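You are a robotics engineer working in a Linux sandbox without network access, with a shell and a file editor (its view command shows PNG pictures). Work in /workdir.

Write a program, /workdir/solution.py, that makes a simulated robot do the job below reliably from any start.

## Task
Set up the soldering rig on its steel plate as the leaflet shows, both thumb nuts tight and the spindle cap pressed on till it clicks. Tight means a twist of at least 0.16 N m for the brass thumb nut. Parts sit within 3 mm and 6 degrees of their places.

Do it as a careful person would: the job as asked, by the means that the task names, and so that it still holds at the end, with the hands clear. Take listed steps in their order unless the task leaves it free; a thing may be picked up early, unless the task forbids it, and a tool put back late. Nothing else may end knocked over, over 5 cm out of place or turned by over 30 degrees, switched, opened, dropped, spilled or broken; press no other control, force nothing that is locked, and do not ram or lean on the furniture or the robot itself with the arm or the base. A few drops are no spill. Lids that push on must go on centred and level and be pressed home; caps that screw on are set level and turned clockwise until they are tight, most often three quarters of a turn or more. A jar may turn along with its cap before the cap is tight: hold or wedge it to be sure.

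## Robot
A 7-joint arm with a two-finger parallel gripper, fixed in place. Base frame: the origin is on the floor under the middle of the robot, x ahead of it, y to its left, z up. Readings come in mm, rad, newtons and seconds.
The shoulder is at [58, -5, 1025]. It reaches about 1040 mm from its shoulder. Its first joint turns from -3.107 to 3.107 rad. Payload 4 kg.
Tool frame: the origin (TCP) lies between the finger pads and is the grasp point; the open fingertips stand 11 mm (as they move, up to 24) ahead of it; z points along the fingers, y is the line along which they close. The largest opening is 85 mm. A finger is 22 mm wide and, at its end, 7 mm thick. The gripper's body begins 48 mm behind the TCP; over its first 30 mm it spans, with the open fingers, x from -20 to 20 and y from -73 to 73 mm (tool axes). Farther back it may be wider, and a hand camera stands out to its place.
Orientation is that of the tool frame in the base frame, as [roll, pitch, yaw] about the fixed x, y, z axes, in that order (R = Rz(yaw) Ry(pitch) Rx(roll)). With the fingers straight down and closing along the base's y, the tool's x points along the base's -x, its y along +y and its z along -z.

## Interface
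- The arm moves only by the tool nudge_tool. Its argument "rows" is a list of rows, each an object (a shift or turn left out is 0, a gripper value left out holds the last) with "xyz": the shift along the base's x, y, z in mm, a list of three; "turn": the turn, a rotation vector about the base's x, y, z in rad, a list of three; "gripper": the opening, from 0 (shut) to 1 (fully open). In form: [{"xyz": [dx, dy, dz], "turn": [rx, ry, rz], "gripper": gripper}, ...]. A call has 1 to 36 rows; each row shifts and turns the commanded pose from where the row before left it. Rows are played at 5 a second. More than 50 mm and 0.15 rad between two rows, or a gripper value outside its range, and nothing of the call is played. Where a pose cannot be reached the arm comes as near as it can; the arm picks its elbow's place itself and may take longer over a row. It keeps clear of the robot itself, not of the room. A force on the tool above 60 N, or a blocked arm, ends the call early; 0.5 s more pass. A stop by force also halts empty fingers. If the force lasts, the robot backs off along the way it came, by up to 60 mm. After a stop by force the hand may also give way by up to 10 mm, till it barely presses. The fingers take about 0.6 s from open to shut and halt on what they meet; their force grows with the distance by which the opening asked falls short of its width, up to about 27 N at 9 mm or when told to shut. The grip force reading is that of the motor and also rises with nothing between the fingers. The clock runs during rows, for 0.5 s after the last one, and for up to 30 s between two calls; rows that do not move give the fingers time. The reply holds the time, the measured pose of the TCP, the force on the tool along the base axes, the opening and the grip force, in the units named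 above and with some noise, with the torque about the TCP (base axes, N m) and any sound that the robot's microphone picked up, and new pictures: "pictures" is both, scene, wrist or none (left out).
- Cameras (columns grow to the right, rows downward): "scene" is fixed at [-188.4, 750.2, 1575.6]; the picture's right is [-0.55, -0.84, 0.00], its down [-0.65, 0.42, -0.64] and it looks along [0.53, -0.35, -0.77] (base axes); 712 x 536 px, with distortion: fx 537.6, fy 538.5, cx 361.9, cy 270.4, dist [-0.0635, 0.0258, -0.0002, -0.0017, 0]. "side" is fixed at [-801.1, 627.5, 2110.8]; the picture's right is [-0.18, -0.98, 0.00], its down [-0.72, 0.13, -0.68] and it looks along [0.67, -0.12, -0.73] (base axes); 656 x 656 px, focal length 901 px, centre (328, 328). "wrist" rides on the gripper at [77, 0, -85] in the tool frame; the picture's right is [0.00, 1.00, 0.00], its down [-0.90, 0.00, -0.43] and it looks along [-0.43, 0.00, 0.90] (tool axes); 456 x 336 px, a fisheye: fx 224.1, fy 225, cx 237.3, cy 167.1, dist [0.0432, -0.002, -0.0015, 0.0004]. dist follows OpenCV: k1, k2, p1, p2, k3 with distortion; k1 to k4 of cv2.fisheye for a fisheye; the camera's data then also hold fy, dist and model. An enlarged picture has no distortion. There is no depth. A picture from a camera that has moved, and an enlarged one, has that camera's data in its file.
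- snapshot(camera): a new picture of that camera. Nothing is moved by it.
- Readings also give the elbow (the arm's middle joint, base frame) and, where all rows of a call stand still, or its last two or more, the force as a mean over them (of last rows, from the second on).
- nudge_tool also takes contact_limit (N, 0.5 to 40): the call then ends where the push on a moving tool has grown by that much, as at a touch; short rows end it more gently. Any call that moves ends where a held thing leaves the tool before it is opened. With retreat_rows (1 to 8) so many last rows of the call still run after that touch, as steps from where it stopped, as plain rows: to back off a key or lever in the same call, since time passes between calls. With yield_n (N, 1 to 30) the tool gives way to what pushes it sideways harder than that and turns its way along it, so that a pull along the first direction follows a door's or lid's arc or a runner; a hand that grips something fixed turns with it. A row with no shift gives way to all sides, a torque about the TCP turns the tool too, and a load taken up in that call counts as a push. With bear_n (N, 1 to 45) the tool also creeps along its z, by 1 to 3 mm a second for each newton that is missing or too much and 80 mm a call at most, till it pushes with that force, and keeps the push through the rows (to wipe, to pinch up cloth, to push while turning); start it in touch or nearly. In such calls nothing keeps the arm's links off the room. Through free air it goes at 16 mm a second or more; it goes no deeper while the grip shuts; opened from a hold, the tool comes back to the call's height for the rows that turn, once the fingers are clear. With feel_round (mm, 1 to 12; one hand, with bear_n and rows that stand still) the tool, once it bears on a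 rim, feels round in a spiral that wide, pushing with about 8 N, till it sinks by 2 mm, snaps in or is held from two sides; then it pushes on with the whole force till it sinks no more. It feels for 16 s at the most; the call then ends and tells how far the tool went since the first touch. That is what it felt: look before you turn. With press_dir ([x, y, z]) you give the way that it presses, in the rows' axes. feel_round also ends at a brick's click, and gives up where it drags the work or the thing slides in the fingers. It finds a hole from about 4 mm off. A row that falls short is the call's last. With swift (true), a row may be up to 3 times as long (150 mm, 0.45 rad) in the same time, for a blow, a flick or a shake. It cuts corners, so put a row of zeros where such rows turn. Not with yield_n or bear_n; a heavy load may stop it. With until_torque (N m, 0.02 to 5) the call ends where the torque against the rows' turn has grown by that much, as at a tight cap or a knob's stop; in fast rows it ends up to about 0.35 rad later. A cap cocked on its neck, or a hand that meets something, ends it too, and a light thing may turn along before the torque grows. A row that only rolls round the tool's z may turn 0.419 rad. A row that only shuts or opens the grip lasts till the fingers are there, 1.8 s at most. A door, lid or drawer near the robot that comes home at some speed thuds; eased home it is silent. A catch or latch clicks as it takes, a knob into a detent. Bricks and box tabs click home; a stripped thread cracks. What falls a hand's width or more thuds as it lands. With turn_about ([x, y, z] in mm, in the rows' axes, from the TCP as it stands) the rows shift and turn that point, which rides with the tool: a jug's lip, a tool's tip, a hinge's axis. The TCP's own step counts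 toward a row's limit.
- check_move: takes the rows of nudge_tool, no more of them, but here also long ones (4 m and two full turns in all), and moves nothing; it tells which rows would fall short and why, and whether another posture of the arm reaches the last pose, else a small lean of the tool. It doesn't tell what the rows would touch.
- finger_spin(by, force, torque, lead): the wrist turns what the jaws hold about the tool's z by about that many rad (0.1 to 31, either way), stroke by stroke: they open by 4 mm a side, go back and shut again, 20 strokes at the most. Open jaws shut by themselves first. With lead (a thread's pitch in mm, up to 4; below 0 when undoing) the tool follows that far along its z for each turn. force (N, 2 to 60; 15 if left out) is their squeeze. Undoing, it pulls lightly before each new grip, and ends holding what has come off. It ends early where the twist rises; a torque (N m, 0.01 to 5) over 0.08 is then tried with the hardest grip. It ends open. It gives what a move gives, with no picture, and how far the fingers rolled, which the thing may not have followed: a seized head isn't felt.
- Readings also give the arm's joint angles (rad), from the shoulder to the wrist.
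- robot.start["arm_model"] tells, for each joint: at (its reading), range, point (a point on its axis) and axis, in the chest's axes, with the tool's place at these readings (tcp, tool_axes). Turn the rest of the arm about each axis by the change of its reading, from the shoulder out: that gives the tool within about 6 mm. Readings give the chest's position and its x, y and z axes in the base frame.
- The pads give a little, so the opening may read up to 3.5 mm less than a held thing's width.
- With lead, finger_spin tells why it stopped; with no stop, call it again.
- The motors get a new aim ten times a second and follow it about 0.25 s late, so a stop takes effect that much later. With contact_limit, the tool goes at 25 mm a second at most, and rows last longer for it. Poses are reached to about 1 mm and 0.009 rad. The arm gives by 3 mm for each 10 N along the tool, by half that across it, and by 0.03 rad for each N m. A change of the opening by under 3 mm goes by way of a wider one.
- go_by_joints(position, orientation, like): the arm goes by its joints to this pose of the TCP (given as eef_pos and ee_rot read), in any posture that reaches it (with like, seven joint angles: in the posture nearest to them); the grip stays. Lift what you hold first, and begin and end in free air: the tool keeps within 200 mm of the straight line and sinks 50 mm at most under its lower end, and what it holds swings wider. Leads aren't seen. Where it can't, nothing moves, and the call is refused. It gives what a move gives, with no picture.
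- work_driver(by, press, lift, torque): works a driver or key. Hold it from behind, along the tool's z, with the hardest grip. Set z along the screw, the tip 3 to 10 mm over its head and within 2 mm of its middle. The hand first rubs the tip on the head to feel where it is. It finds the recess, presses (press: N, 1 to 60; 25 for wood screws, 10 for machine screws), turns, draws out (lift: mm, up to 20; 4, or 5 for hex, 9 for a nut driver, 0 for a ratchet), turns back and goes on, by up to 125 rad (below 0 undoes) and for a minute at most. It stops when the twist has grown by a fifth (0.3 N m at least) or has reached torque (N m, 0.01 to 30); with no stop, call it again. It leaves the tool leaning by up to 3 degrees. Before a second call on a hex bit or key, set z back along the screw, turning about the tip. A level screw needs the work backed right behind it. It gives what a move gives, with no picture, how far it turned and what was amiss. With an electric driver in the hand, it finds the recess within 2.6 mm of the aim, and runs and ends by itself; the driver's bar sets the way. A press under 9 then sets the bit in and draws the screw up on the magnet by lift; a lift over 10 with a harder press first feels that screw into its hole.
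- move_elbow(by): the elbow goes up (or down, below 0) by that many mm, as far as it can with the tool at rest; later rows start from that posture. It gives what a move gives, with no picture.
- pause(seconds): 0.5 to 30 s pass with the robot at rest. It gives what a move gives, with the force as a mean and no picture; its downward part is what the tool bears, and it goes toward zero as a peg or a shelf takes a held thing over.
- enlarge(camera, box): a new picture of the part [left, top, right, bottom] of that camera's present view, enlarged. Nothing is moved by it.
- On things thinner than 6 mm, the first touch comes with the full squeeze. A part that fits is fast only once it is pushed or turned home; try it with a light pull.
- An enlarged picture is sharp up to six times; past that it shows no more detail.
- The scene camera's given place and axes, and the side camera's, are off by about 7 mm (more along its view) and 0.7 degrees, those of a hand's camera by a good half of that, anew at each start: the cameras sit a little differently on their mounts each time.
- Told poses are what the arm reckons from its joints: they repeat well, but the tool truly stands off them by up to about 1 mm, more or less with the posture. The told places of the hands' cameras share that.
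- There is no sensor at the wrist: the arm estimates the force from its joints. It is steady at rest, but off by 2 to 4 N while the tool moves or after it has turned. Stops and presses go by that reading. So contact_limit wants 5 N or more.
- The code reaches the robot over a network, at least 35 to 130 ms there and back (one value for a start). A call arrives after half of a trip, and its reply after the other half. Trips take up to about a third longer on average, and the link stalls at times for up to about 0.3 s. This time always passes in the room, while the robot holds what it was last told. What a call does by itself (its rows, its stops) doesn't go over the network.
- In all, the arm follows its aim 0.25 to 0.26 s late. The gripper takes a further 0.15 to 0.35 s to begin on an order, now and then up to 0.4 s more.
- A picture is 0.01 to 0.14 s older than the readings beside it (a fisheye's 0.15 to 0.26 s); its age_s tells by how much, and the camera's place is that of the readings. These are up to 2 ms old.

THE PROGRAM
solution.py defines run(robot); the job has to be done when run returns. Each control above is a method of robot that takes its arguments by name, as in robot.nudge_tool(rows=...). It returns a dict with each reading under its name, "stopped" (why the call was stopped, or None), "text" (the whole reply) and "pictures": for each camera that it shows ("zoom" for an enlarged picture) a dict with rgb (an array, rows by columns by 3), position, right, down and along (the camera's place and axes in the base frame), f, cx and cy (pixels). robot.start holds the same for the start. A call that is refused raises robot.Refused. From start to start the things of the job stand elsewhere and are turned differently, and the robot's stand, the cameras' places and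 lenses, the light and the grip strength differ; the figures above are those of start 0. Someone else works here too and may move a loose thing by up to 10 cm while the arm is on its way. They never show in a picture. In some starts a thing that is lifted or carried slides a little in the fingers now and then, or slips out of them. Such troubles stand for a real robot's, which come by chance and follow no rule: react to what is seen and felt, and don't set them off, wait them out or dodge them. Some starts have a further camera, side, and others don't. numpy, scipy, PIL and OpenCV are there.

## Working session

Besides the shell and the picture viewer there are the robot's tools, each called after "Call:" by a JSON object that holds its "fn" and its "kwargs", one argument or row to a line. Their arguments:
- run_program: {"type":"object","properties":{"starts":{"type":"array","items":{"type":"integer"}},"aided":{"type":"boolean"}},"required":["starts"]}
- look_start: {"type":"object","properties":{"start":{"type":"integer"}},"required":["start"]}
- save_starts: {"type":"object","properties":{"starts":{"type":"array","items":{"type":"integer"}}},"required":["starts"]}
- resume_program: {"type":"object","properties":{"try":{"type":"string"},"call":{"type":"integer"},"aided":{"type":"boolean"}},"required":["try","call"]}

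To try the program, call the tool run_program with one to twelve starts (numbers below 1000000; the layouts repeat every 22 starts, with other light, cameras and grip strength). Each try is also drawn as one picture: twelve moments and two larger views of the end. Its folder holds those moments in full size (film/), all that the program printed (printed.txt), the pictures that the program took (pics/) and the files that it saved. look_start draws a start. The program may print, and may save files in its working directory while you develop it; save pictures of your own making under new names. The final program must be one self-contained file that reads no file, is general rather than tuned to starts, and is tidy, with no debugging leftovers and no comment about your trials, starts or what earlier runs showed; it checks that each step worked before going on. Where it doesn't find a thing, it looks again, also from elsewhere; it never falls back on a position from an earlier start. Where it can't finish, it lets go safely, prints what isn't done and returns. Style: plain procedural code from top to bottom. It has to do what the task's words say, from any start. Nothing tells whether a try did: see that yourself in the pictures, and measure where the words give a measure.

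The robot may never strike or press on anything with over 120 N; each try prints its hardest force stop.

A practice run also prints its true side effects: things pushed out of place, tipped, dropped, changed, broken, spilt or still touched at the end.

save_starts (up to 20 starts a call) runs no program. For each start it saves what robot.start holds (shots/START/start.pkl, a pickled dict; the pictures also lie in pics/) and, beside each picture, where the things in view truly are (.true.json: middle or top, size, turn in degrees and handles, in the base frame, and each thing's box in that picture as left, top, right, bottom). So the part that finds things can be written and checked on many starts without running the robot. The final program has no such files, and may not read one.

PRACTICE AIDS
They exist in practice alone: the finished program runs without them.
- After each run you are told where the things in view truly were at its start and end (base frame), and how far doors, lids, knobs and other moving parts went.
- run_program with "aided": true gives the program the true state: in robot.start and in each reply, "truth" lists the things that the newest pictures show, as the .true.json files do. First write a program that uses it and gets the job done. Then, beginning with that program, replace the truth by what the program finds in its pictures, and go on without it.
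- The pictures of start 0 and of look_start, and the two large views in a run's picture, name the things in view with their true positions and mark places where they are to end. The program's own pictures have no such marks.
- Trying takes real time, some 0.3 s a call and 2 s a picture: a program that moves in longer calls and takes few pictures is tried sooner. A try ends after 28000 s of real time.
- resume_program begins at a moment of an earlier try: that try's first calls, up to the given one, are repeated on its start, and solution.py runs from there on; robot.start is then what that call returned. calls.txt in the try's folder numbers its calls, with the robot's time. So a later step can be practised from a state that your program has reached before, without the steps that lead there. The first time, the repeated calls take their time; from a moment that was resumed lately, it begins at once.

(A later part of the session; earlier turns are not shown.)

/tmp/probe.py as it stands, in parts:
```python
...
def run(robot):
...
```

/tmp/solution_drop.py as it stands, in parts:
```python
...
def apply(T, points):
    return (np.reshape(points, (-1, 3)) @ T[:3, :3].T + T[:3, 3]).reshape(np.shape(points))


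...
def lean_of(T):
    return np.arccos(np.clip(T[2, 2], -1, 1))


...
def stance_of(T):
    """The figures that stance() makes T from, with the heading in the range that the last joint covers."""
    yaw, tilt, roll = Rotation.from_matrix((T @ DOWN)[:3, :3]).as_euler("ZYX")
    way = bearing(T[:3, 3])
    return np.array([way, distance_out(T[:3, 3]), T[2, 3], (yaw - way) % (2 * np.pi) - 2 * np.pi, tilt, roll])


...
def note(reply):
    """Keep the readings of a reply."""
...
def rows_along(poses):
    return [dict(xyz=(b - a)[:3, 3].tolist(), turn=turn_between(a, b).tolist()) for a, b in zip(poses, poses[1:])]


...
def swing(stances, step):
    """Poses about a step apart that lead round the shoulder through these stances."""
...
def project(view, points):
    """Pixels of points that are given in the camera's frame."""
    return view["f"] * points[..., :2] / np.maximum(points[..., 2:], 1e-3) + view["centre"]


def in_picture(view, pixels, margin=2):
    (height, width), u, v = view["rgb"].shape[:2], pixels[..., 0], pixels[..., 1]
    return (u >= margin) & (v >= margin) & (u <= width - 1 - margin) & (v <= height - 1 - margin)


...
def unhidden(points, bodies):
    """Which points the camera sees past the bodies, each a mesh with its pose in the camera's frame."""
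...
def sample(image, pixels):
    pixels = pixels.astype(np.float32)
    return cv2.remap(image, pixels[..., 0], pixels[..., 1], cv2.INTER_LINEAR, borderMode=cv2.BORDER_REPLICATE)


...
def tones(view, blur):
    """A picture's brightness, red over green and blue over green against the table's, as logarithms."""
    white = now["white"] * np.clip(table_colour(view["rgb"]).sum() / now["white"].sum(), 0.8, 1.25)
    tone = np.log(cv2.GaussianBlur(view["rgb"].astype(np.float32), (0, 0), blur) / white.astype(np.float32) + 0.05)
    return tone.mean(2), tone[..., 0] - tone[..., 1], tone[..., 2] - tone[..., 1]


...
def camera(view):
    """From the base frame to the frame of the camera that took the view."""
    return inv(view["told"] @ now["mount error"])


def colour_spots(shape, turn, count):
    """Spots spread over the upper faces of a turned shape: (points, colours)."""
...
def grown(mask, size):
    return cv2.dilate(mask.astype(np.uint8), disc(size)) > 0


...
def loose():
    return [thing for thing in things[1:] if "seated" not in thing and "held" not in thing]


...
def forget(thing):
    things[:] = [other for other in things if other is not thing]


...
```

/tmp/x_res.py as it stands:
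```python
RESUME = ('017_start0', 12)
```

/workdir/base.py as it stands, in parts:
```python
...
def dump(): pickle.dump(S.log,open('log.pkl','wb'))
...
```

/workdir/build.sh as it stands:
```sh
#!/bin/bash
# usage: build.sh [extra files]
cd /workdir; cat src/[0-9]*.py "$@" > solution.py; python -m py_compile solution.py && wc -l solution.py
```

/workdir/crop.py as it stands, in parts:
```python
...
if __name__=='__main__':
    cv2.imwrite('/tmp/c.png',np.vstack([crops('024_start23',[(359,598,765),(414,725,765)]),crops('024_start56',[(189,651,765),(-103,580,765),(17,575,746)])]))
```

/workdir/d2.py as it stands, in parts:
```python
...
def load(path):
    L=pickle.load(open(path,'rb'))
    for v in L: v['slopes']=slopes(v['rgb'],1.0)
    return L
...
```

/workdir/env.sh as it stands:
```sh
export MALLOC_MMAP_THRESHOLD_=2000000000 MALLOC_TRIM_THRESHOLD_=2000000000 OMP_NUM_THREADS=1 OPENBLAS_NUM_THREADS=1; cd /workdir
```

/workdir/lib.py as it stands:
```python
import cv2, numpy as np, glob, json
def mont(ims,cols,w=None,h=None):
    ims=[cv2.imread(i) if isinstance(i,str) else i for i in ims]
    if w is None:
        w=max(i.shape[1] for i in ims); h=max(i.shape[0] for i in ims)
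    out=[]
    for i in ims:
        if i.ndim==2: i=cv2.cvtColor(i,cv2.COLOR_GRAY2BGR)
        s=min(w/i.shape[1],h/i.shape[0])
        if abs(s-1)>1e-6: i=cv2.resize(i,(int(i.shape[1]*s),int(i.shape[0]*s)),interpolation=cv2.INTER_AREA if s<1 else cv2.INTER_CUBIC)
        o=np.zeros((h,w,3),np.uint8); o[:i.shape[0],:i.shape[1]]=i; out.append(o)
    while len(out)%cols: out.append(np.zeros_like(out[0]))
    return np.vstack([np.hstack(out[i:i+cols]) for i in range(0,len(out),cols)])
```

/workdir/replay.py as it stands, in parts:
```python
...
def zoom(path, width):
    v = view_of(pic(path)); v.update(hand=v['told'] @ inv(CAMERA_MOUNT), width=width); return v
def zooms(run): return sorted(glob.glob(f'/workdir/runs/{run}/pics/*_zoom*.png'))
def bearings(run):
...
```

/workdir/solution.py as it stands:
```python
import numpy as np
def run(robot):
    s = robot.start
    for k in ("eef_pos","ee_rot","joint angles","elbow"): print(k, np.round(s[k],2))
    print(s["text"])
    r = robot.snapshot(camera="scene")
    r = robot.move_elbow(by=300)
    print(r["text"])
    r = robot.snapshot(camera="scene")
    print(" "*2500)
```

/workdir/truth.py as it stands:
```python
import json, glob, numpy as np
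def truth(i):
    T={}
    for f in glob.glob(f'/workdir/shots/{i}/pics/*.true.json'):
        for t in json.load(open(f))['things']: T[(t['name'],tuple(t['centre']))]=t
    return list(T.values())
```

```bash
. /workdir/env.sh; cut -c1-200 runs/029_start53/printed.txt | head -50; ls runs/029_start53/pics
```

```text
eef_pos [443.  392.4 850.7]
ee_rot [-3.11 -0.68  1.66]
joint angles [-0.14  0.99 -1.    1.79  0.35  0.42  0.89]
elbow [ 404.   -56.  1260.9]
clock: 189.9
eef_pos: [443.0, 392.4, 850.7]
ee_rot: [-3.107, -0.68, 1.655]
ft_force: [1.4, -0.9, 2.8]
ft_torque: [0.06, 0.15, 0.0]
width: 28.1
gripper_force: 0.1
joint angles: [-0.138, 0.986, -1.005, 1.789, 0.354, 0.422, 0.894]
elbow: [404.0, -56.0, 1260.9]
joints allow a turn about the tool's z of: [5.236, -2.793]
the upper arm leant on something, up to 32 N
chest position: [-0.1, 0.2, 1024.8]
chest axes: [[1.0, 0.0, 0.0], [0.0, 1.0, 0.0], [0.0, 0.0, 1.0]]
hardest press of base, trunk or arm so far: 32 N
stops so far: 1
stopped in row 15: the arm was blocked (upper arm on something outside); the commanded pose is now the measured one
clock: 193.3
eef_pos: [442.9, 392.5, 850.8]
ee_rot: [-3.107, -0.681, 1.657]
ft_force: [1.8, -1.8, 1.4]
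ft_torque: [0.23, 0.23, -0.26]
width: 28.1
gripper_force: 0.1
joint angles: [0.216, 0.742, -0.356, 1.803, -0.836, 0.557, 1.918]
elbow: [336.9, 54.9, 1337.0]
out of reach, approached as far as the arm can: row 1
chest position: [-0.1, 0.2, 1024.8]
chest axes: [[1.0, 0.0, 0.0], [0.0, 1.0, 0.0], [0.0, 0.0, 1.0]]
hardest press of base, trunk or arm so far: 32 N
stops so far: 1
                                                                                                                                                                                                        
138_scene.json
138_scene.png
140_scene.json
140_scene.png
```

View /workdir/runs/029_start53/film.png

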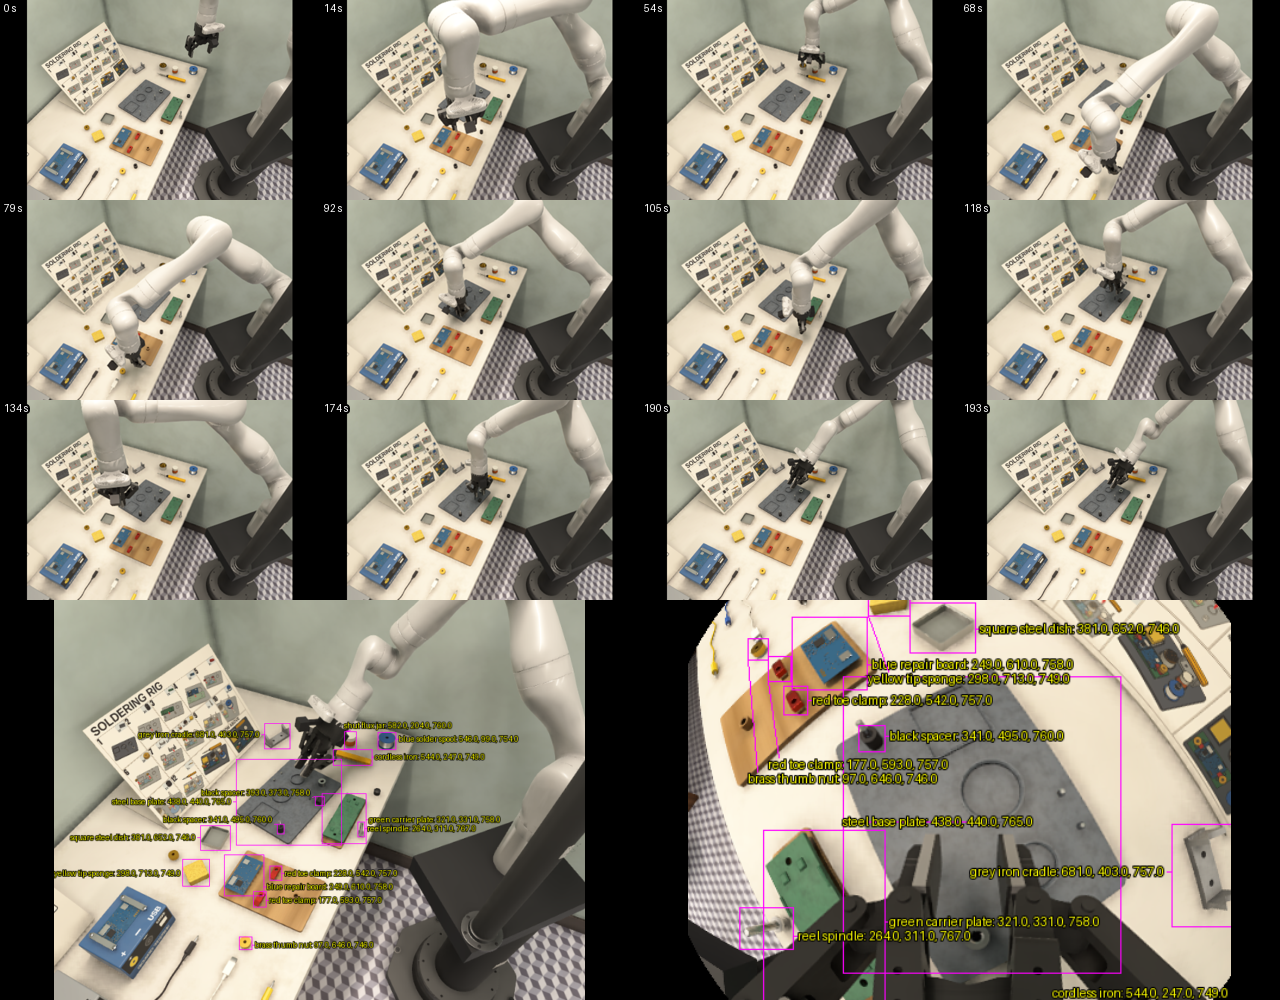

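```bash
. /workdir/env.sh; cp /tmp/solution_drop.py solution.py; cat replay.py | head -70; ls runs/028_start58/pics | wc -l; ls runs/028_start58/pics | sed -n '1,6p;200,204p'; ls runs/028_start58/*.pkl; du -sh runs; df -h . | tail -1; cat d44.py
```

```text
from d2 import *
import d2
res = pickle.load(open('/workdir/calib.pkl', 'rb'))
def pic(path):
    j = json.load(open(path[:-4] + '.json')); j = {k: (np.array(v) if isinstance(v, list) else v) for k, v in j.items()}
    j['rgb'] = np.ascontiguousarray(cv2.imread(path)[..., ::-1]); return j
def zoom(path, width):
    v = view_of(pic(path)); v.update(hand=v['told'] @ inv(CAMERA_MOUNT), width=width); return v
def zooms(run): return sorted(glob.glob(f'/workdir/runs/{run}/pics/*_zoom*.png'))
def bearings(run):
    now.clear(); things.clear(); now.update({'offset': np.zeros(3), 'mount error': np.eye(4), 'heard': ''})
    if isinstance(run, int):
        L = survey_log(run); S = [v for v in L if v['tag'] == 'survey']; F = [v for v in L if v['tag'] == 'fing']; lay = run
        class Rb: start = pickle.load(open(f'/workdir/shots/{run}/start.pkl', 'rb'))
    else:
        Z = zooms(run); S = [zoom(p, 85.2) for p in Z[:15]]; F = [zoom(p, w) for p, w in zip(Z[15:17], (49, 85))]; lay = int(run.split('start')[1]) % 22
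        class Rb: start = dict(pictures=dict(scene=pic(f'/workdir/runs/{run}/pics/000_scene.png'), wrist=None))
    d2.survey = lambda r, a: S; d2.look_at_fingers = lambda r: F
    get_bearings(Rb)
    return lay, S
if __name__ == '__main__':
    d2.say = lambda *a: None
    for run in sys.argv[1:]:
        t = time.time(); lay, S = bearings(int(run) if run.isdigit() else run); P = res[lay][1]; out = []
        for g in things:
            d = min([norm((g['pose'] - T)[:3, 3]) for n, T in P if n == g['name']] + [999])
            if d > 4 or g['score'] < .16 or lean_of(g['pose']) > .05: out.append(f"{g['name']} d{d:.1f} s{g['score']:.2f} l{np.degrees(lean_of(g['pose'])):.0f}")
        print(run, int(time.time() - t), missing(), ' | '.join(out), flush=True)
        for g in sorted(DEBUG['found'], key=merit_of, reverse=True)[:4] if any(lean_of(g['pose']) > .1 for g in DEBUG['found']) else []:
            print('      ', g['name'], g['pose'][:3, 3], f"l{np.degrees(lean_of(g['pose'])):.0f} s{g['score']:.2f} m{merit_of(g):.2f}", np.array(g['why']), round(g['spill'], 2), flush=True)
        pickle.dump((dict(now), list(things)), open(f'/tmp/state_{run}.pkl', 'wb'))
864
000_scene.json
000_scene.png
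000_side.json
000_side.png
000_wrist.json
000_wrist.png
247_zoom.png
250_zoom.json
250_zoom.png
251_zoom.json
251_zoom.png
runs/028_start58/state_0.pkl
runs/028_start58/state_1.pkl
runs/028_start58/state_10.pkl
runs/028_start58/state_11.pkl
runs/028_start58/state_12.pkl
runs/028_start58/state_13.pkl
runs/028_start58/state_14.pkl
runs/028_start58/state_15.pkl
runs/028_start58/state_2.pkl
runs/028_start58/state_3.pkl
runs/028_start58/state_8.pkl
runs/028_start58/state_9.pkl
runs/028_start58/state_hover905.pkl
runs/028_start58/state_survey.pkl
5.6G	runs
/dev/vda        252G  7.6G   74G  10% /
from d2 import *
run,step=sys.argv[1:3]; c=np.array([float(v) for v in sys.argv[3:5]]+[0]); half=int(sys.argv[5]) if len(sys.argv)>5 else 150
_,n,t=pickle.load(open(f'runs/{run}/state_{step}.pkl','rb')); now.update(n); things[:]=t; now['room']=now['room'].astype(float)
h=heights_round(c,half,half/300)
im=cv2.applyColorMap((np.sqrt(h/200).clip(0,1)*255).astype('u1'),cv2.COLORMAP_JET)[::-1]
tiles=[np.ascontiguousarray(im)]
for p in sys.argv[6:]: tiles.append(cv2.resize(cv2.imread(p),(600,600)))
cv2.imwrite('/tmp/h.png',np.hstack(tiles))
```

```bash
. /workdir/env.sh; cat > crops.py <<'EOF'
from replay import *
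def zoom_calls(run):
    calls = [int(l.split()[0]) for l in open(f'/workdir/runs/{run}/calls.txt') if 'enlarge' in l]
    Z = sorted(zooms(run), key=lambda p: int(os.path.basename(p).split('_')[0]))
    return list(zip(calls, Z))
def crop(run, spot, first, n=1, half=75, size=300):
    out = []
    for call, p in zoom_calls(run):
        if call < first: continue
        j = json.load(open(p[:-4] + '.json'))
        R = np.c_[j['right'], j['down'], j['along']]; q = (np.array(spot) - j['position']) @ R
        u = j['f'] * q[:2] / q[2] + [j['cx'], j['cy']]
        im = cv2.imread(p); h, w = im.shape[:2]
        r = half * j['f'] / q[2]
        if q[2] > 0 and .6 * r < u[0] < w - .6 * r and .6 * r < u[1] < h - .6 * r:
            M = np.array([[size / 2 / r, 0, size / 2 - u[0] * size / 2 / r], [0, size / 2 / r, size / 2 - u[1] * size / 2 / r]])
            t = cv2.convertScaleAbs(cv2.warpAffine(im, M, (size, size)), alpha=1.25); cv2.putText(t, f'{run[-2:]} {call}', (4, 16), 0, .55, (0, 0, 255), 2); out.append(t)
            if len(out) == n: break
    return out + [np.zeros((size, size, 3), 'u1')] * (n - len(out))
if __name__ == '__main__':
    cases = [('58', (414, 490, 753), 127), ('59', (425, 452, 774), 223), ('62', (324, 439, 754), 171), ('52', (265, 484, 746), 128), ('49', (286, 577, 754), 134),
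             ('58', (515, 429, 754), 470), ('59', (469, 341, 764), 929), ('59', (431, 338, 785), 1271), ('62', (575, 210, 756), 646), ('63', (246, 445, 781), 300),
             ('49', (260, 555, 755), 250), ('52', (402, 362, 771), 463), ('52', (430, 257, 758), 874), ('53', (399, 367, 758), 81), ('49', (212, 734, 747), 900)]
    tiles = [crop('028_start' + r, s, c, half=70, size=280)[0] for r, s, c in cases]
    cv2.imwrite('/tmp/c.png', np.vstack([np.hstack(tiles[k:k + 5]) for k in range(0, 15, 5)]))
EOF
grep -n "^import\|^from" d2.py; python3 -c "import os" ; sed -i '1a import os' crops.py; python3 crops.py
```

```text
1:import pickle, glob, json, time, sys, os
2:from lib import mont
3:from truth import truth
```

View /tmp/c.png

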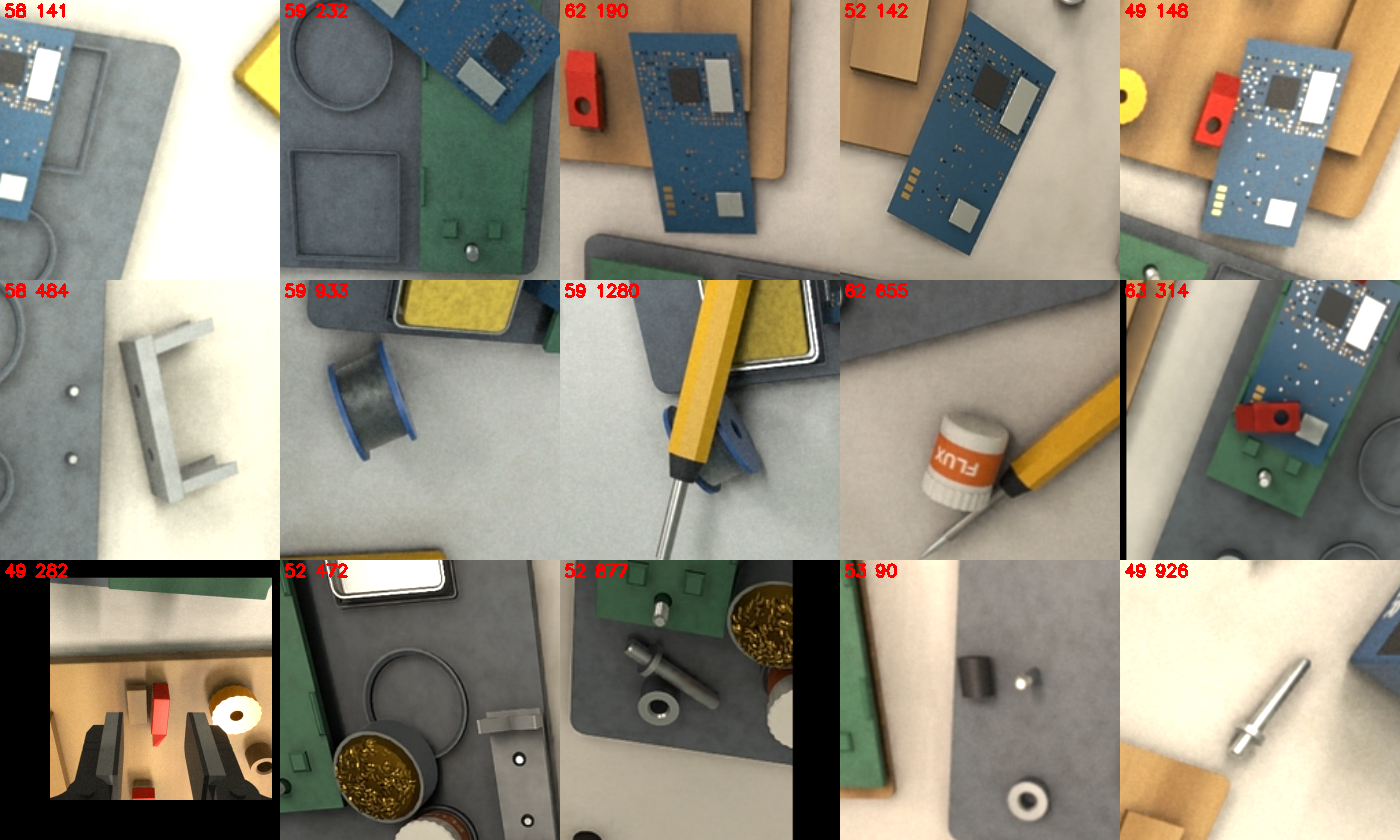

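```bash
. /workdir/env.sh; awk -F'[][]' '$2>=153 && $2<=290' runs/028_start52/printed.txt | grep "cost\|down\|gripped\|near view\|in hand\|LOST" | cut -c1-170 | head -36; echo; awk -F'[][]' '$2>=159 && $2<=262' runs/028_start49/printed.txt | grep "cost\|  down\|gripped\|in hand\|LOST" | cut -c1-170 | head -30; echo;  awk -F'[][]' '$2>=307 && $2<=440' runs/028_start49/printed.txt | grep "cost\|  down\|gripped\|in hand\|LOST" | cut -c1-170 | head -30
```

```text
[153] board cost 20.17 True gap 1.5 pick [-307.22   40.      0.  ] place [-275.39   40.01    0.01]
[160]   near view [0.01 0.41 4.7 ] 0.26 [0.78 0.18] TRUE d=[0.7 0.1 0.5] tilt=13/13
[161] board cost 3.6 True gap 6 pick [-128.67   -0.24  -13.37] place [-97.87  -0.01  -0.01]
[168]   near view [0.13 0.23 0.44] 0.34 [0.86 0.22] TRUE d=[ 0.6 -0.1  0. ] tilt=13/13
[170]   down [-0.02  0.65  0.31 -0.02  0.06  0.08] [ 1.1 -0.3 -0.2]
[171]   gripped 0.0 49 [ 0.25  0.12 -1.61  0.04 -0.19  0.02] [ 0.9 -0.1  2.7]
[173] board cost 3.34 True gap 6 pick [-308.55   -0.02   13.23] place [-277.88    0.01    0.01]
[180]   near view [-0.38 -0.31 -0.78] 0.31 [0.84 0.19] TRUE d=[1.  0.2 0.8] tilt=13/13
[182]   down [-0.06 -0.07  0.01  0.27  0.02 -0.02] [ 1.2 -0.2  0.4]
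[183]   gripped 0.0 49 [-0.05  0.16 -1.99  0.5  -0.14 -0.11] [0.7 0.6 1.3]
[185] board cost 4.34 True gap 6 pick [-311.97  -14.44   13.52] place [-277.59  -14.99    0.01]
[192]   near view [-4.19 -2.19  0.01] 0.26 [0.81 0.16] TRUE d=[ 1.2 -0.7  0.8] tilt=13/13
[218] board cost 16.79 True gap 1.5 pick [-125.36  -20.     -0.  ] place [-94.58 -20.01  -0.01]
[225]   near view [-0.34  1.16  5.01] 0.27 [0.83 0.16] TRUE d=[1.6 0.3 0.1] tilt=13/14
[226] board cost 4.0 True gap 6 pick [-308.47   -4.87   13.98] place [-277.68   -4.99    0.01]
[233]   near view [ 0.21 -0.36 -0.47] 0.31 [0.85 0.18] TRUE d=[1.4 0.6 0.6] tilt=13/13
[235]   down [-0.07 -0.27 -0.23 -0.14  0.15  0.03] [0.7 1.4 1.3]
[236]   gripped 0.0 49 [-0.28 -0.81 -1.68 -0.02  0.15  0.03] [0.  1.3 4.2]
[238] board cost 4.02 True gap 6 pick [-128.43    4.62  -13.48] place [-97.67   4.99  -0.01]
[245]   near view [-4.36 -2.33  0.38] 0.38 [0.86 0.26] TRUE d=[ 0.7 -0.1  0.2] tilt=13/13
[247]   down [ 0.03  0.49 -0.11  0.05  0.02 -0.11] [-1.2 -0.9  0.5]
[248]   gripped 0.0 49 [ 0.12  0.84 -1.52 -0.07  0.02 -0.11] [-0.3 -1.1  2.1]
[250] board cost 4.43 True gap 6 pick [-312.6   -19.45   14.24] place [-277.52  -19.99    0.01]
[257]   near view [-4.93 -3.05 -0.05] 0.23 [0.82 0.11] TRUE d=[0.6 0.  0.3] tilt=14/13
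[258] board cost 4.48 True gap 6 pick [-313.96  -19.15   14.28] place [-277.51  -19.99    0.01]
[265]   near view [-0.28  0.33 -0.27] 0.24 [0.83 0.13] TRUE d=[ 0.9 -0.3  0.5] tilt=14/14
[268]   down [-0.17  0.44 -0.3   0.12  0.1   0.16] [-0.1  0.   0.1]
[269]   gripped 0.0 49 [-0.32 -0.03 -1.57  0.12 -0.01  0.13] [ 0.8 -1.6  3.3]
[271] board cost 4.8 True gap 6 pick [-134.11   19.04  -14.55] place [-97.51  19.99  -0.01]
[278]   near view [-10.14  -5.45   0.78] 0.43 [0.88 0.31] TRUE d=[ 1.1  0.1 -0.2] tilt=14/14
[278] board cost 4.73 True gap 6 pick [-133.61   19.45  -14.9 ] place [-97.52  19.99  -0.01]
[285]   near view [ 0.02 -0.04  0.39] 0.42 [0.88 0.29] TRUE d=[ 1.   0.2 -0.6] tilt=14/14
[287]   down [-0.08  0.72  0.19 -0.05 -0.05  0.12] [-1.3 -2.2  2.6]
[288]   gripped 0.0 49 [-0.27  0.59 -0.18 -0.05  0.1  -0.43] [-1.3 -2.3  0.1]
[290] cradle cost 0.0 True gap 6 pick [-235.69   -0.      0.  ] place [-88.45  -0.01  -0.01]

[159] board cost 11.0 True gap 6 pick [-99.95  -0.     0.  ] place [-98.69  -0.01   0.02]
[167] board cost 12.92 True gap 6 pick [-100.03   -0.02   12.83] place [-98.69  -0.01   0.02]
[176]   down [0.16 0.68 0.13 0.24 0.26 0.07] [ 1.1  1.1 -1.6]
[177]   gripped 0.0 49 [-0.45  0.51 -0.01  0.01  0.32  0.08] [-0.3  0.8 -1.4]
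[179] board cost 12.84 True gap 6 pick [-280.05    0.04  -12.53] place [-278.69    0.01   -0.02]
[189]   down [ 0.82 -0.24  0.39 -0.18 -0.18 -0.13] [-0.3 -1.3  0. ]
[190]   gripped 0.0 49 [ 0.58 -0.91 -0.08 -0.18  0.27 -0.23] [-0.8 -0.1 -0.7]
[192] board cost 13.34 True gap 6 pick [-276.25  -14.27  -12.59] place [-278.77  -14.99   -0.02]
[200] board cost 13.06 True gap 6 pick [-90.41   9.41  12.11] place [-98.75   9.99   0.02]
[209]   down [ 0.02  0.86  0.16  0.   -0.02  0.34] [-0.1 -0.1  0.3]
[210]   gripped 0.0 49 [ 0.09  0.99 -0.01  0.02  0.    0.23] [0.  0.6 0.2]
[212] board cost 13.19 True gap 6 pick [-270.34   -9.75  -12.18] place [-278.75   -9.99   -0.02]
[219] board cost 11.67 True gap 6 pick [-270.78   -7.16   -7.79] place [-278.7     0.01   -0.02]
[228]   down [ 0.41 -0.01  0.69 -0.06 -0.02 -0.06] [ 1.7  0.5 -1. ]
[229]   gripped 0.0 49 [ 0.08  0.05  0.22 -0.11 -0.14 -0.04] [ 0.  -0.4 -0.5]
[231] board cost 12.42 True gap 6 pick [-273.46   12.55   -8.  ] place [-278.71   20.01   -0.02]
[239] board cost 11.48 True gap 6 pick [-83.11 -10.     0.  ] place [-98.62 -10.01   0.02]
[247] board cost 0.84 True gap 6 pick [-265.94   -8.77   -4.77] place [-281.4     5.01   -0.02]
[257]   down [ 0.02 -0.85  0.35 -0.14  0.09 -0.01] [-1.2  0.4  0.8]
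[258]   gripped 49.2 49 [-0.26 -2.13 -1.93 -0.02 -0.02  0.06] [0.1 2.  2.6]
[261]   as gripped 0.0 TRUE d=[-0.3  0.2 -0.3] tilt=15/14
[261]   in hand [ 0.33  0.07 -0.02] -0.67 0.82 TRUE d=[-0.6  0.3 -0.3] tilt=15/15

[307]   LOST 0.0
[307] clamp cost 19.34 False gap 6 pick [-22.82 -40.72  -1.33] place [-283.24   50.      0.  ]
[317]   down [ 0.2   0.65  0.32 -0.02 -0.04  0.19] [ 0.3 -1.1  1.1]
[318]   gripped 0.0 32 [ 0.18  0.69 -0.58 -0.24  0.19 -0.07] [ 0.  -0.2  0.3]
[320] clamp cost 27.16 False gap 6 pick [-22.67 -40.35  -0.09] place [-283.22   50.      0.  ]
[328] clamp cost 59.54 False gap 3 pick [-282.43   50.     -0.  ] place [-282.4   50.     0. ]
[337]   down [ 1.76  0.01  0.18 -0.14  0.42 -0.06] [ 1.2 -1.5  3.8]
[338]   gripped 32.1 32 [ 0.86 -0.27 -0.58 -0.07  0.08 -0.02] [ 0.8 -0.9  2.3]
[341]   as gripped 0.0 TRUE d=[0.1 0.4 1.6] tilt=1/0
[341]   in hand [-0.56  0.07  0.41] -0.78 0.79 TRUE d=[0.1 0.5 2.3] tilt=1/1
[346]   as gripped 0.0 TRUE d=[0.1 0.4 1.9] tilt=1/0
[346]   in hand [-0.55  0.09  0.31] -0.81 0.73 TRUE d=[0.1 0.3 1.9] tilt=1/0
[350] clamp cost 0.35 True gap 6 pick [-191.02   -5.      0.  ] place [-107.89   -4.99   -0.  ]
[359]   down [ 0.41 -0.15  0.06 -0.04 -0.27 -0.12] [-0.1 -0.7  1. ]
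[360]   gripped 14.1 13.9 [ 0.75  0.3  -0.27 -0.27  0.02 -0.12] [ 0.9 -1.2  0.7]
[363]   as gripped 0.0 TRUE d=[-0.2  0.5  0.4] tilt=0/0
[363]   in hand [-0.69  0.11  0.38] -0.41 0.82 TRUE d=[0.4 0.9 0.7] tilt=0/0
[368]   as gripped 0.0 TRUE d=[-1.   0.8  0.8] tilt=0/0
[368]   in hand [-0.67  0.1   0.33] -0.51 0.83 TRUE d=[-1.   0.8  0.7] tilt=0/0
[408] clamp cost 20.31 False gap 6 pick [-35.28 -39.49  -0.96] place [-292.16   55.     -0.  ]
[416] clamp cost 19.19 False gap 6 pick [-34.88 -40.84  -0.07] place [-287.1   50.     0. ]
[425]   down [ 0.36 -0.93 -0.37 -0.17 -0.12 -0.01] [-0.8  0.  -0.8]
[426]   gripped 0.0 32 [ 0.44 -0.53 -0.57 -0.29 -0.12 -0.01] [-2.2  0.2  1.3]
[428] clamp cost 27.16 False gap 6 pick [-34.63 -40.67  -0.07] place [-287.1   50.     0. ]
```

```bash
. /workdir/env.sh; cat > x_elbow.py <<'EOF'


def run(robot):
    r = note(robot.start)
    def tell(tag, r):
        hand = now["hand"]; wrist = hand[:3, 3] - WRIST_TO_TCP * hand[:3, 2] - SHOULDER
        side = np.array([-wrist[1], wrist[0], 0]) / norm(wrist[:2])
        print(tag, np.round(hand[:3, 3]), "elbow", np.round(r["elbow"]), "aside", round(float((r["elbow"] - SHOULDER) @ side)), np.round(r["joint angles"], 2))
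    def go(tag, *s):
        rows = rows_along(swing([stance_of(now["hand"]), np.array(s)], 45))
        for k in range(0, len(rows), 8):
            tell(tag, note(robot.nudge_tool(rows=rows[k:k + 8])))
    tell("start", r)
    go("a", 0.8, 560, 950, -1.5, 0, 0)
    go("b", 1.3, 560, 900, -1.5, 0, 0)
    go("c", 0.3, 560, 900, -1.5, 0, 0)
    tell("up", note(robot.move_elbow(by=100)))
    go("d", 1.3, 560, 900, -1.5, 0, 0)
    go("e", 0.3, 560, 900, -4.5, 0, 0)
    go("f", 0.85, 530, 880, -1.5, 0, 0)
    tell("up", note(robot.move_elbow(by=100)))
    go("g", 0.85, 530, 880, -1.6, 0.5, 0)
    tell("up", note(robot.move_elbow(by=100)))
    go("h", 0.85, 530, 880, -1.6, 0.9, 0)
    go("i", 0.85, 530, 880, -1.6, 0., 0)
    go("j", 0.85, 530, 880, -1.6, -0.9, 0)
    go("k", 0.85, 530, 880, -1.6, 0., 0)
    print(" " * 2500)
EOF
./build.sh x_elbow.py
```

```text
1836 solution.py
```

Call:
{"fn": "run_program", "kwargs": {
  "starts": [53],
  "aided": true
}}

```text
start 53: the program ran to its end; ended at 39 s after 22 calls; force stops 0; side effects: none; picture: runs/030_start53/film.png
truly, at the start (base frame, mm): steel base plate middle [438.0, 440.0, 765.0], turned -55.0 degrees; green carrier plate middle [321.0, 331.0, 758.0], turned -47.0 degrees; blue repair board middle [249.0, 610.0, 758.0], turned -45.0 degrees; black spacer middle [217.0, 430.0, 749.0], turned -31.0 degrees; red toe clamp middle [177.0, 593.0, 757.0], turned -45.0 degrees; black spacer middle [100.0, 590.0, 749.0], turned -48.0 degrees; red toe clamp middle [228.0, 542.0, 757.0], turned -45.0 degrees; reel spindle middle [264.0, 311.0, 767.0], turned -125.0 degrees; blue solder spool middle [546.0, 99.0, 754.0], turned -41.0 degrees; square steel dish middle [381.0, 652.0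, 746.0], turned 141.0 degrees; yellow tip sponge middle [298.0, 713.0, 749.0], turned -170.0 degrees; brass wool tin middle [643.0, 259.0, 755.0], turned -52.0 degrees; shut flux jar middle [582.0, 204.0, 760.0], turned 100.0 degrees; grey iron cradle middle [681.0, 403.0, 757.0], turned 115.0 degrees; cordless iron middle [544.0, 247.0, 749.0], turned -133.0 degrees; brass thumb nut middle [97.0, 646.0, 746.0], turned -62.0 degrees
truly, at the end (base frame, mm): steel base plate middle [438.0, 440.0, 765.0], turned -55.0 degrees; green carrier plate middle [321.0, 331.0, 758.0], turned -47.0 degrees; blue repair board middle [249.0, 610.0, 758.0], turned -45.0 degrees; black spacer middle [217.0, 430.0, 749.0], turned -31.0 degrees; red toe clamp middle [177.0, 593.0, 757.0], turned -45.0 degrees; black spacer middle [100.0, 590.0, 749.0], turned -48.0 degrees; red toe clamp middle [228.0, 542.0, 757.0], turned -45.0 degrees; reel spindle middle [264.0, 311.0, 767.0], turned -125.0 degrees; blue solder spool middle [546.0, 99.0, 754.0], turned -41.0 degrees; square steel dish middle [381.0, 652.0, 746.0], turned 141.0 degrees; yellow tip sponge middle [298.0, 713.0, 749.0], turned -170.0 degrees; brass wool tin middle [643.0, 259.0, 755.0], turned -52.0 degrees; shut flux jar middle [582.0, 204.0, 760.0], turned 100.0 degrees; grey iron cradle middle [681.0, 403.0, 757.0], turned 115.0 degrees; cordless iron middle [544.0, 247.0, 749.0], turned -133.0 degrees; brass thumb nut middle [97.0, 646.0, 746.0], turned -62.0 degrees
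```

```bash
. /workdir/env.sh; cut -c1-200 runs/030_start53/printed.txt | head -30; python3 - <<'EOF'
from replay import *
import d2
orig = d2.behind_walls
def bw(places, table, wall):
    behind = np.zeros(table.shape, bool)
    rim = table & grown(~table, 3) & grown(wall & ~table, 61)
    angles = np.radians(np.arange(0, 360, 0.5))
    ways = np.c_[np.cos(angles), np.sin(angles)]
    farthest = np.percentile(places[table][::160] @ ways.T, 97, axis=0)
    for _ in range(2):
        spots = places[rim & ~grown(behind, 41)]
        counts = np.array([np.histogram(spots @ way, 400, (0, 1200))[0] for way in ways])
        counts *= 3 * np.arange(400) > np.maximum(farthest, 100)[:, None]
        way, step = np.unravel_index(counts.argmax(), counts.shape)
        print('   wall', np.degrees(angles[way]), 3 * step + 22, counts.max())
        if counts.max() > 40:
            behind |= places @ ways[way] > 3 * step + 22
    return behind
d2.behind_walls = bw; d2.find_missing = lambda *a, **k: None; d2.say = lambda *a: None; d2.missing = lambda: []
for run in ['028_start53', '028_start59', '028_start63']:
    print(run); bearings(run)
EOF
```

```text
start [ 381.  184. 1022.] elbow [ 153.   -7. 1435.] aside -50 [-0.    0.23 -0.65  1.72  0.15  1.23  2.46]
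a [448. 397. 950.] elbow [ 285.  147. 1349.] aside -57 [ 0.6   0.7  -0.38  1.22  0.25  1.28  1.47]
b [208. 534. 900.] elbow [ 207.  244. 1335.] aside -78 [ 1.05  0.75 -0.47  1.32  0.35  1.14  1.39]
c [493. 349. 901.] elbow [ 311.  125. 1339.] aside -58 [ 0.48  0.74 -0.35  1.31  0.25  1.14  1.47]
c [593. 160. 900.] elbow [ 335.   37. 1341.] aside -40 [ 0.15  0.72 -0.24  1.3   0.17  1.14  1.54]
up [592. 160. 900.] elbow [ 334.   38. 1341.] aside -40 [ 0.16  0.72 -0.24  1.3   0.17  1.14  1.53]
d [400. 438. 900.] elbow [ 281.  178. 1336.] aside -66 [ 0.7   0.74 -0.4   1.3   0.3   1.16  1.43]
d [208. 534. 901.] elbow [ 208.  247. 1332.] aside -77 [ 1.05  0.76 -0.47  1.3   0.35  1.17  1.39]
e [345. 476. 900.] elbow [ 235.  214. 1342.] aside -39 [ 0.91  0.72 -0.22  1.3   0.16  1.14  0.73]
e [462. 383. 901.] elbow [ 258.  186. 1346.] aside 0 [ 0.77  0.7   0.03  1.32 -0.03  1.12  0.07]
e [550. 263. 900.] elbow [ 282.  166. 1341.] aside 44 [ 0.66  0.71  0.32  1.32 -0.23  1.14 -0.58]
e [592. 162. 901.] elbow [ 304.  149. 1333.] aside 73 [ 0.57  0.74  0.51  1.32 -0.36  1.18 -1.08]
f [550. 244. 894.] elbow [ 286.  149. 1347.] aside 34 [ 0.61  0.7   0.26  1.37 -0.18  1.1  -0.29]
f [494. 316. 887.] elbow [ 280.  146. 1352.] aside -11 [ 0.61  0.68 -0.04  1.41  0.03  1.05  0.48]
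f [426. 378. 881.] elbow [ 280.  150. 1351.] aside -53 [ 0.62  0.69 -0.31  1.46  0.23  1.03  1.24]
f [408. 391. 880.] elbow [ 282.  151. 1349.] aside -65 [ 0.62  0.7  -0.38  1.47  0.29  1.03  1.42]
up [408. 391. 880.] elbow [ 260.  168. 1355.] aside -37 [ 0.72  0.67 -0.2   1.47  0.15  1.01  1.53]
g [408. 394. 880.] elbow [ 347.   90. 1319.] aside -78 [ 0.32  0.8  -0.44  1.42 -0.2   1.07  1.84]
up [408. 394. 880.] elbow [ 334.  107. 1326.] aside -56 [ 0.39  0.78 -0.32  1.43 -0.3   1.09  1.92]
h [407. 393. 881.] elbow [ 405.   51. 1260.] aside -89 [ 0.16  0.98 -0.47  1.35 -0.48  1.23  2.14]
i [408. 393. 880.] elbow [ 244.  182. 1356.] aside -17 [ 0.8   0.66 -0.08  1.47  0.06  1.    1.5 ]
j [407. 394. 879.] elbow [ 111.  342. 1265.] aside 51 [1.44 0.96 0.32 1.32 0.57 1.33 0.92]
k [408. 393. 881.] elbow [ 243.  184. 1356.] aside -14 [ 0.81  0.66 -0.06  1.47  0.04  1.01  1.52]
                                                                                                                                                                                                        
028_start53
   wall 315.5 349 168
   wall 43.5 1045 21
   wall 315.5 349 168
   wall 43.5 1045 21
028_start59
   wall 315.5 301 154
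   wall 39.5 1063 13
   wall 315.5 301 154
   wall 39.5 1063 13
028_start63
   wall 315.0 244 119
   wall 102.5 925 26
   wall 315.0 244 119
   wall 102.5 925 26
```

```bash
. /workdir/env.sh; ls runs/028_start58/pics | grep -c true; ls runs/028_start58 | grep -v "jpg\|pkl"; cat d2.py; cat res.sh; cat build.sh; cat ed.py; grep -h "DROPPED" runs/028_*/printed.txt | wc -l; grep -h "stopped in row.*left the tool" runs/028_*/printed.txt | grep + | wc -l
```

```text
0
calls.txt
film
film.png
pics
printed.txt
solution.py
import pickle, glob, json, time, sys, os
from lib import mont
from truth import truth
for _f in sorted(glob.glob('/workdir/src/[0-9]*.py')): exec(compile(open(_f).read(),_f,'exec'))
np.set_printoptions(precision=2, suppress=True, linewidth=200)
R=np.radians
def load(path):
    L=pickle.load(open(path,'rb'))
    for v in L: v['slopes']=slopes(v['rgb'],1.0)
    return L
def survey_log(i): return load(glob.glob(f'/workdir/runs/0[01][089]_start{i}/log.pkl')[0] if i!=8 and i!=0 else f'/workdir/runs/{"009" if i==8 else "008"}_start{i}/log.pkl')
NAMES={'steel base plate':'plate','green carrier plate':'carrier','blue repair board':'board','black spacer':'spacer','red toe clamp':'clamp','reel spindle':'spindle','blue solder spool':'spool','square steel dish':'dish','yellow tip sponge':'sponge','brass wool tin':'tin','shut flux jar':'jar','grey iron cradle':'cradle','cordless iron':'iron','brass thumb nut':'nut'}
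def true_pose(t):
    n=NAMES[t['name']]; T=flat(t['centre'][0],t['centre'][1],t['foot_top_z'][0],R(t['yaw']))
    if n=='clamp': T=T@flat(0,0,0,np.pi)@flat(-7,0,0)
    if n=='iron': T=T@flat(0,0,0,np.pi)
    return n,T
def true_poses(i): return [true_pose(t)+(t['tilt'],) for t in truth(i%22)]
def draw(view,items,scale=1,covers=(),img=None,gain=1):
    im=np.clip(view['rgb'][...,::-1]*float(gain),0,255).astype('u1').copy() if img is None else img
    if scale!=1 and img is None: im=cv2.resize(im,None,fx=scale,fy=scale,interpolation=cv2.INTER_CUBIC)
    for shape,T in items:
        p,px,n,w=edge_points(view,shape,T,300,covers)
        for q,ww in zip(px,w): cv2.circle(im,tuple(int(v) for v in np.round(((q+.5)*scale-.5)*16)),10,(255,0,255) if ww>.5 else (255,255,0),-1,cv2.LINE_AA,4)
    return im
def six(x): return pose(x[:3],x[3:6])
def calib_truth(i,L):
    F=[v for v in L if v['tag']=='fing']; S=[v for v in L if v['tag']=='survey']
    P=[T for n,T,_ in true_poses(i) if n=='plate'][0]
    tf=[(v,SHAPES['pad'],(lambda x,v=v,s=s: inv(CAMERA_MOUNT@six(x))@pad_pose(v['width']+x[6],s)),()) for v in F for s in (1,-1)]
    tp=[(v,SHAPES['plate'],(lambda x,v=v: inv(v['told']@six(x))@moved(P,x[7:10],(0,0,x[10]))),()) for v in S+F]
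    x=fit(tf+tp,np.array([5,5,5,.007,.007,.007,.15,3,3,.7,.02]),(6,4,3,2,1.5,1,.7,.5,.3,.2))
    return x
SYM=dict(plate=1,spacer=0,carrier=2,board=1,clamp=1,nut=0,cradle=2,dish=4,jar=0,tin=0,sponge=4,spindle=0,spool=0,cap=0,iron=1)
#!/bin/bash
# res.sh TRY STEP : build a solution that resumes after that step
cd /workdir; if [ "$2" = survey ]; then echo "RESUME = ('$1', 'survey')" > /tmp/x_res.py; else echo "RESUME = ('$1', $2)" > /tmp/x_res.py; fi; ./build.sh /tmp/x_res.py; grep "STATE $2\$" runs/$1/printed.txt
#!/bin/bash
# usage: build.sh [extra files]
cd /workdir; cat src/[0-9]*.py "$@" > solution.py; python -m py_compile solution.py && wc -l solution.py
def sub(path, old, new):
    path = "/workdir/src/" + path
    s = open(path).read()
    assert s.count(old) == 1, (path, old[:70], s.count(old))
    open(path, "w").write(s.replace(old, new))
def between(path, start, end, new):
    path = "/workdir/src/" + path
    s = open(path).read()
    a = s.index(start); b = s.index(end, a) if end else len(s)
    open(path, "w").write(s[:a] + new + s[b:])
39
3
```

```bash
. /workdir/env.sh; cat > drops.py <<'EOF'
from crops import *
import re
def drop_cases():
    out = []
    for run in sorted(os.path.basename(p) for p in glob.glob('/workdir/runs/028_*')) + ['026_start58', '026_start61']:
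        lines = open(f'/workdir/runs/{run}/printed.txt').read().split('\n')
        state, name, at, n = 'survey', None, None, 0
        for l in lines:
            m = re.match(r'\[(\d+)\] STATE (\w+)', l)
            if m and not m[2].startswith('hover'): state, n = m[2], 0
            m = re.match(r'\[(\d+)\] (\w+) cost [\d.]+ (True|False)', l)
            if m: name = m[2]
            m = re.match(r'\[(\d+)\]   LOST', l)
            if m:
                n += 1
                Z = [p for c, p in zoom_calls(run) if int(m[1]) < c <= int(m[1]) + 25]
                if n == 1 and len(Z) == 15:
                    d = [x for x in lines if re.match(r'\[%d\]   DROPPED' % (int(m[1]) - 3), x)]
                    at = np.array([float(v) for v in re.search(r'\d+ \[(.*?)\]', d[0][6:])[1].split()]) if d else None
                    out.append(dict(run=run, call=int(m[1]), name=name, state=state, at=at, zooms=Z))
    return out
def restore(case):
    _, n, t = pickle.load(open(f'/workdir/runs/{case["run"]}/state_{case["state"]}.pkl', 'rb'))
    now.clear(); now.update(n); things[:] = t
    for k in ('room', 'first room', 'remoteness'): now[k] = now[k].astype(float)
    for x in things: x.setdefault('blocked', [])
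    same = [x for x in loose() if x['name'] == case['name']]
    d2.KIT[:] = [x['name'] for x in things[1:]] + [case['name']] * (not same)
    if same:
        old = min(same, key=lambda x: lean_of(x['pose'])); forget(old)
        if case['at'] is None: case['at'] = old['pose'][:3, 3] * .6 + .4 * things[0]['pose'][:3, 3]
    return [zoom(p, 0) for p in case['zooms']]
if __name__ == '__main__':
    C = drop_cases(); pickle.dump(C, open('/tmp/cases.pkl', 'wb'))
    for k, c in enumerate(C): print(k, c['run'], c['call'], c['name'], c['state'], c['at'])
EOF
python3 drops.py
```

```text
0 028_start49 134 board 2 [328.71 528.75 830.53]
1 028_start49 616 tin 10 [533.95 429.23 867.47]
2 028_start49 906 iron 13 [557.22 276.72 832.28]
3 028_start52 128 board 2 [274.02 419.13 830.44]
4 028_start52 334 dish 8 [357.91 472.6  805.87]
5 028_start52 463 tin 10 [401.97 361.64 845.34]
6 028_start52 805 sponge 11 [335.53 491.28 805.13]
7 028_start52 874 spindle 12 [415.   270.84 845.96]
8 028_start53 81 spacer 0 [412.25 393.19 832.8 ]
9 028_start53 383 dish 8 [405.38 546.91 808.13]
10 028_start53 509 jar 9 [497.43 349.02 809.5 ]
11 028_start53 577 tin 10 [557.67 371.6  846.09]
12 028_start56 151 carrier 1 [276.86 432.13 818.17]
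13 028_start56 707 iron 15 [358.09 249.65 813.81]
14 028_start58 127 board 2 [348.57 374.57 831.89]
15 028_start58 470 cradle 3 [487.36 406.48 831.61]
16 028_start59 223 board 2 [422.57 498.09 831.9 ]
17 028_start59 618 jar 9 [344.28 499.38 852.8 ]
18 028_start59 860 spindle 12 [346.69 589.94 835.47]
19 028_start59 929 spool 13 [446.85 397.96 841.88]
20 028_start59 1271 iron 14 [381.51 398.78 821.21]
21 028_start60 548 spool 13 [518.32 207.26 841.01]
22 028_start60 693 iron 15 [ 454.15 -127.71  819.49]
23 028_start62 100 carrier 1 [331.08 230.12 809.27]
24 028_start62 171 board 2 [378.55 373.81 830.83]
25 028_start62 646 jar 9 [524.26 215.17 815.32]
26 028_start62 876 tin 10 [658.44 331.32 830.89]
27 028_start62 967 sponge 11 None
28 028_start63 124 spacer 0 [212.12 467.77 841.13]
29 028_start63 300 clamp 4 [276.76 426.27 834.66]
30 028_start63 642 cradle 5 [511.49 381.31 811.29]
31 028_start63 711 dish 8 [332.51 558.07 839.38]
32 028_start63 831 tin 10 [300.38 503.06 847.56]
33 028_start63 1124 spindle 12 [328.69 558.18 863.32]
34 028_start63 1250 cap 14 [316.09 386.71 849.59]
35 028_start63 1460 iron 15 [429.51 445.39 823.89]
36 026_start58 100 carrier 1 None
37 026_start61 235 nut 6 None
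```

```bash
. /workdir/env.sh; cat > d50.py <<'EOF'
from drops import *
acc = {}
for run in sorted(os.path.basename(p) for p in glob.glob('/workdir/runs/028_*')):
    _, n, t = pickle.load(open(f'/workdir/runs/{run}/state_survey.pkl', 'rb')); now.clear(); now.update(n); things[:] = t
    V = [zoom(p, 85) for _, p in zoom_calls(run)[:15]]
    one = {}
    for v in V:
        tone = np.dstack(tones(v, 1.2)).astype('f4')
        for g in things:
            shape = SHAPES[g['name']]; spots, cols = colour_spots(shape, g['pose'], 300)
            P = apply(camera(v), spots); px = project(v, P); ok = in_picture(v, px)
            if ok.sum() < 50: continue
            ok &= unhidden(P, [(shape, camera(v) @ g['pose'])])
            for c in np.unique(cols[ok]):
                one.setdefault((g['name'], list(LAYER)[c]), []).append(sample(tone, px[ok & (cols == c)][None])[0])
    for k, a in one.items(): acc.setdefault(k, []).append(np.median(np.concatenate(a), 0))
for k, a in sorted(acc.items()):
    a = np.array(a); print(k, np.median(a, 0), '+-', a.std(0), 'model', COLOURS[k[1]])
EOF
python3 d50.py
```

```text
('board', 'black') [-0.99 -0.06  0.06] +- [0.06 0.01 0.01] model (-1.3, -0.01, 0.01, 0.3)
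('board', 'laminate') [-0.64 -0.24  0.22] +- [0.06 0.06 0.02] model (-0.55, -0.28, 0.24, 0.3)
('board', 'tinned') [-0.04 -0.04  0.05] +- [0.1  0.01 0.02] model (0.0, -0.03, 0.03, 0.25)
('cap', 'black') [-1.1  -0.01 -0.01] +- [0.06 0.01 0.01] model (-1.3, -0.01, 0.01, 0.3)
('carrier', 'green') [-0.79 -0.38 -0.18] +- [0.04 0.02 0.01] model (-0.85, -0.38, -0.18, 0.25)
('clamp', 'red') [-0.92  0.98 -0.2 ] +- [0.05 0.05 0.01] model (-0.9, 0.93, -0.2, 0.3)
('cradle', 'grey') [-0.47 -0.03  0.03] +- [0.04 0.01 0.01] model (-0.38, -0.03, 0.025, 0.2)
('dish', 'pressed') [-0.25 -0.03  0.01] +- [0.18 0.01 0.01] model (-0.27, -0.035, 0.01, 0.27)
('iron', 'amber') [-0.56  0.25 -1.14] +- [0.05 0.01 0.09] model (-0.55, 0.26, -1.1, 0.25)
('iron', 'black') [-1.07 -0.   -0.02] +- [0.06 0.01 0.01] model (-1.3, -0.01, 0.01, 0.3)
('iron', 'shiny') [-0.34 -0.01 -0.03] +- [0.07 0.01 0.01] model (-0.3, -0.02, 0.01, 0.5)
('jar', 'orange') [-0.67  0.32 -0.23] +- [0.11 0.03 0.03] model (-0.8, 0.53, -0.5, 0.25)
('jar', 'white') [ 0.   -0.01 -0.01] +- [0.06 0.   0.01] model (-0.05, 0.01, -0.01, 0.2)
('nut', 'brass') [-0.53  0.19 -0.8 ] +- [0.11 0.02 0.05] model (-0.75, 0.2, -0.9, 0.35)
('plate', 'black') [-1.26 -0.07  0.03] +- [0.16 0.01 0.01] model (-1.3, -0.01, 0.01, 0.3)
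('plate', 'shiny') [-0.26 -0.04  0.03] +- [0.06 0.01 0.  ] model (-0.3, -0.02, 0.01, 0.5)
('plate', 'steel') [-0.65 -0.07  0.08] +- [0.03 0.01 0.01] model (-0.7, -0.07, 0.09, 0.2)
('spacer', 'black') [-1.1  0.  -0. ] +- [0.08 0.01 0.01] model (-1.3, -0.01, 0.01, 0.3)
('spindle', 'shiny') [-0.3  -0.01  0.01] +- [0.12 0.   0.01] model (-0.3, -0.02, 0.01, 0.5)
('sponge', 'sponge') [-0.33  0.13 -0.76] +- [0.03 0.   0.01] model (-0.4, 0.13, -0.75, 0.2)
('spool', 'blue') [-0.68 -0.44  0.43] +- [0.04 0.06 0.02] model (-0.67, -0.38, 0.35, 0.25)
('spool', 'shiny') [-0.61 -0.07  0.06] +- [0.08 0.01 0.02] model (-0.3, -0.02, 0.01, 0.5)
('tin', 'grey') [-0.35 -0.   -0.03] +- [0.03 0.   0.01] model (-0.38, -0.03, 0.025, 0.2)
('tin', 'wool') [-1.17  0.21 -0.88] +- [0.08 0.02 0.04] model (-1.2, 0.2, -0.88, 0.35)
```

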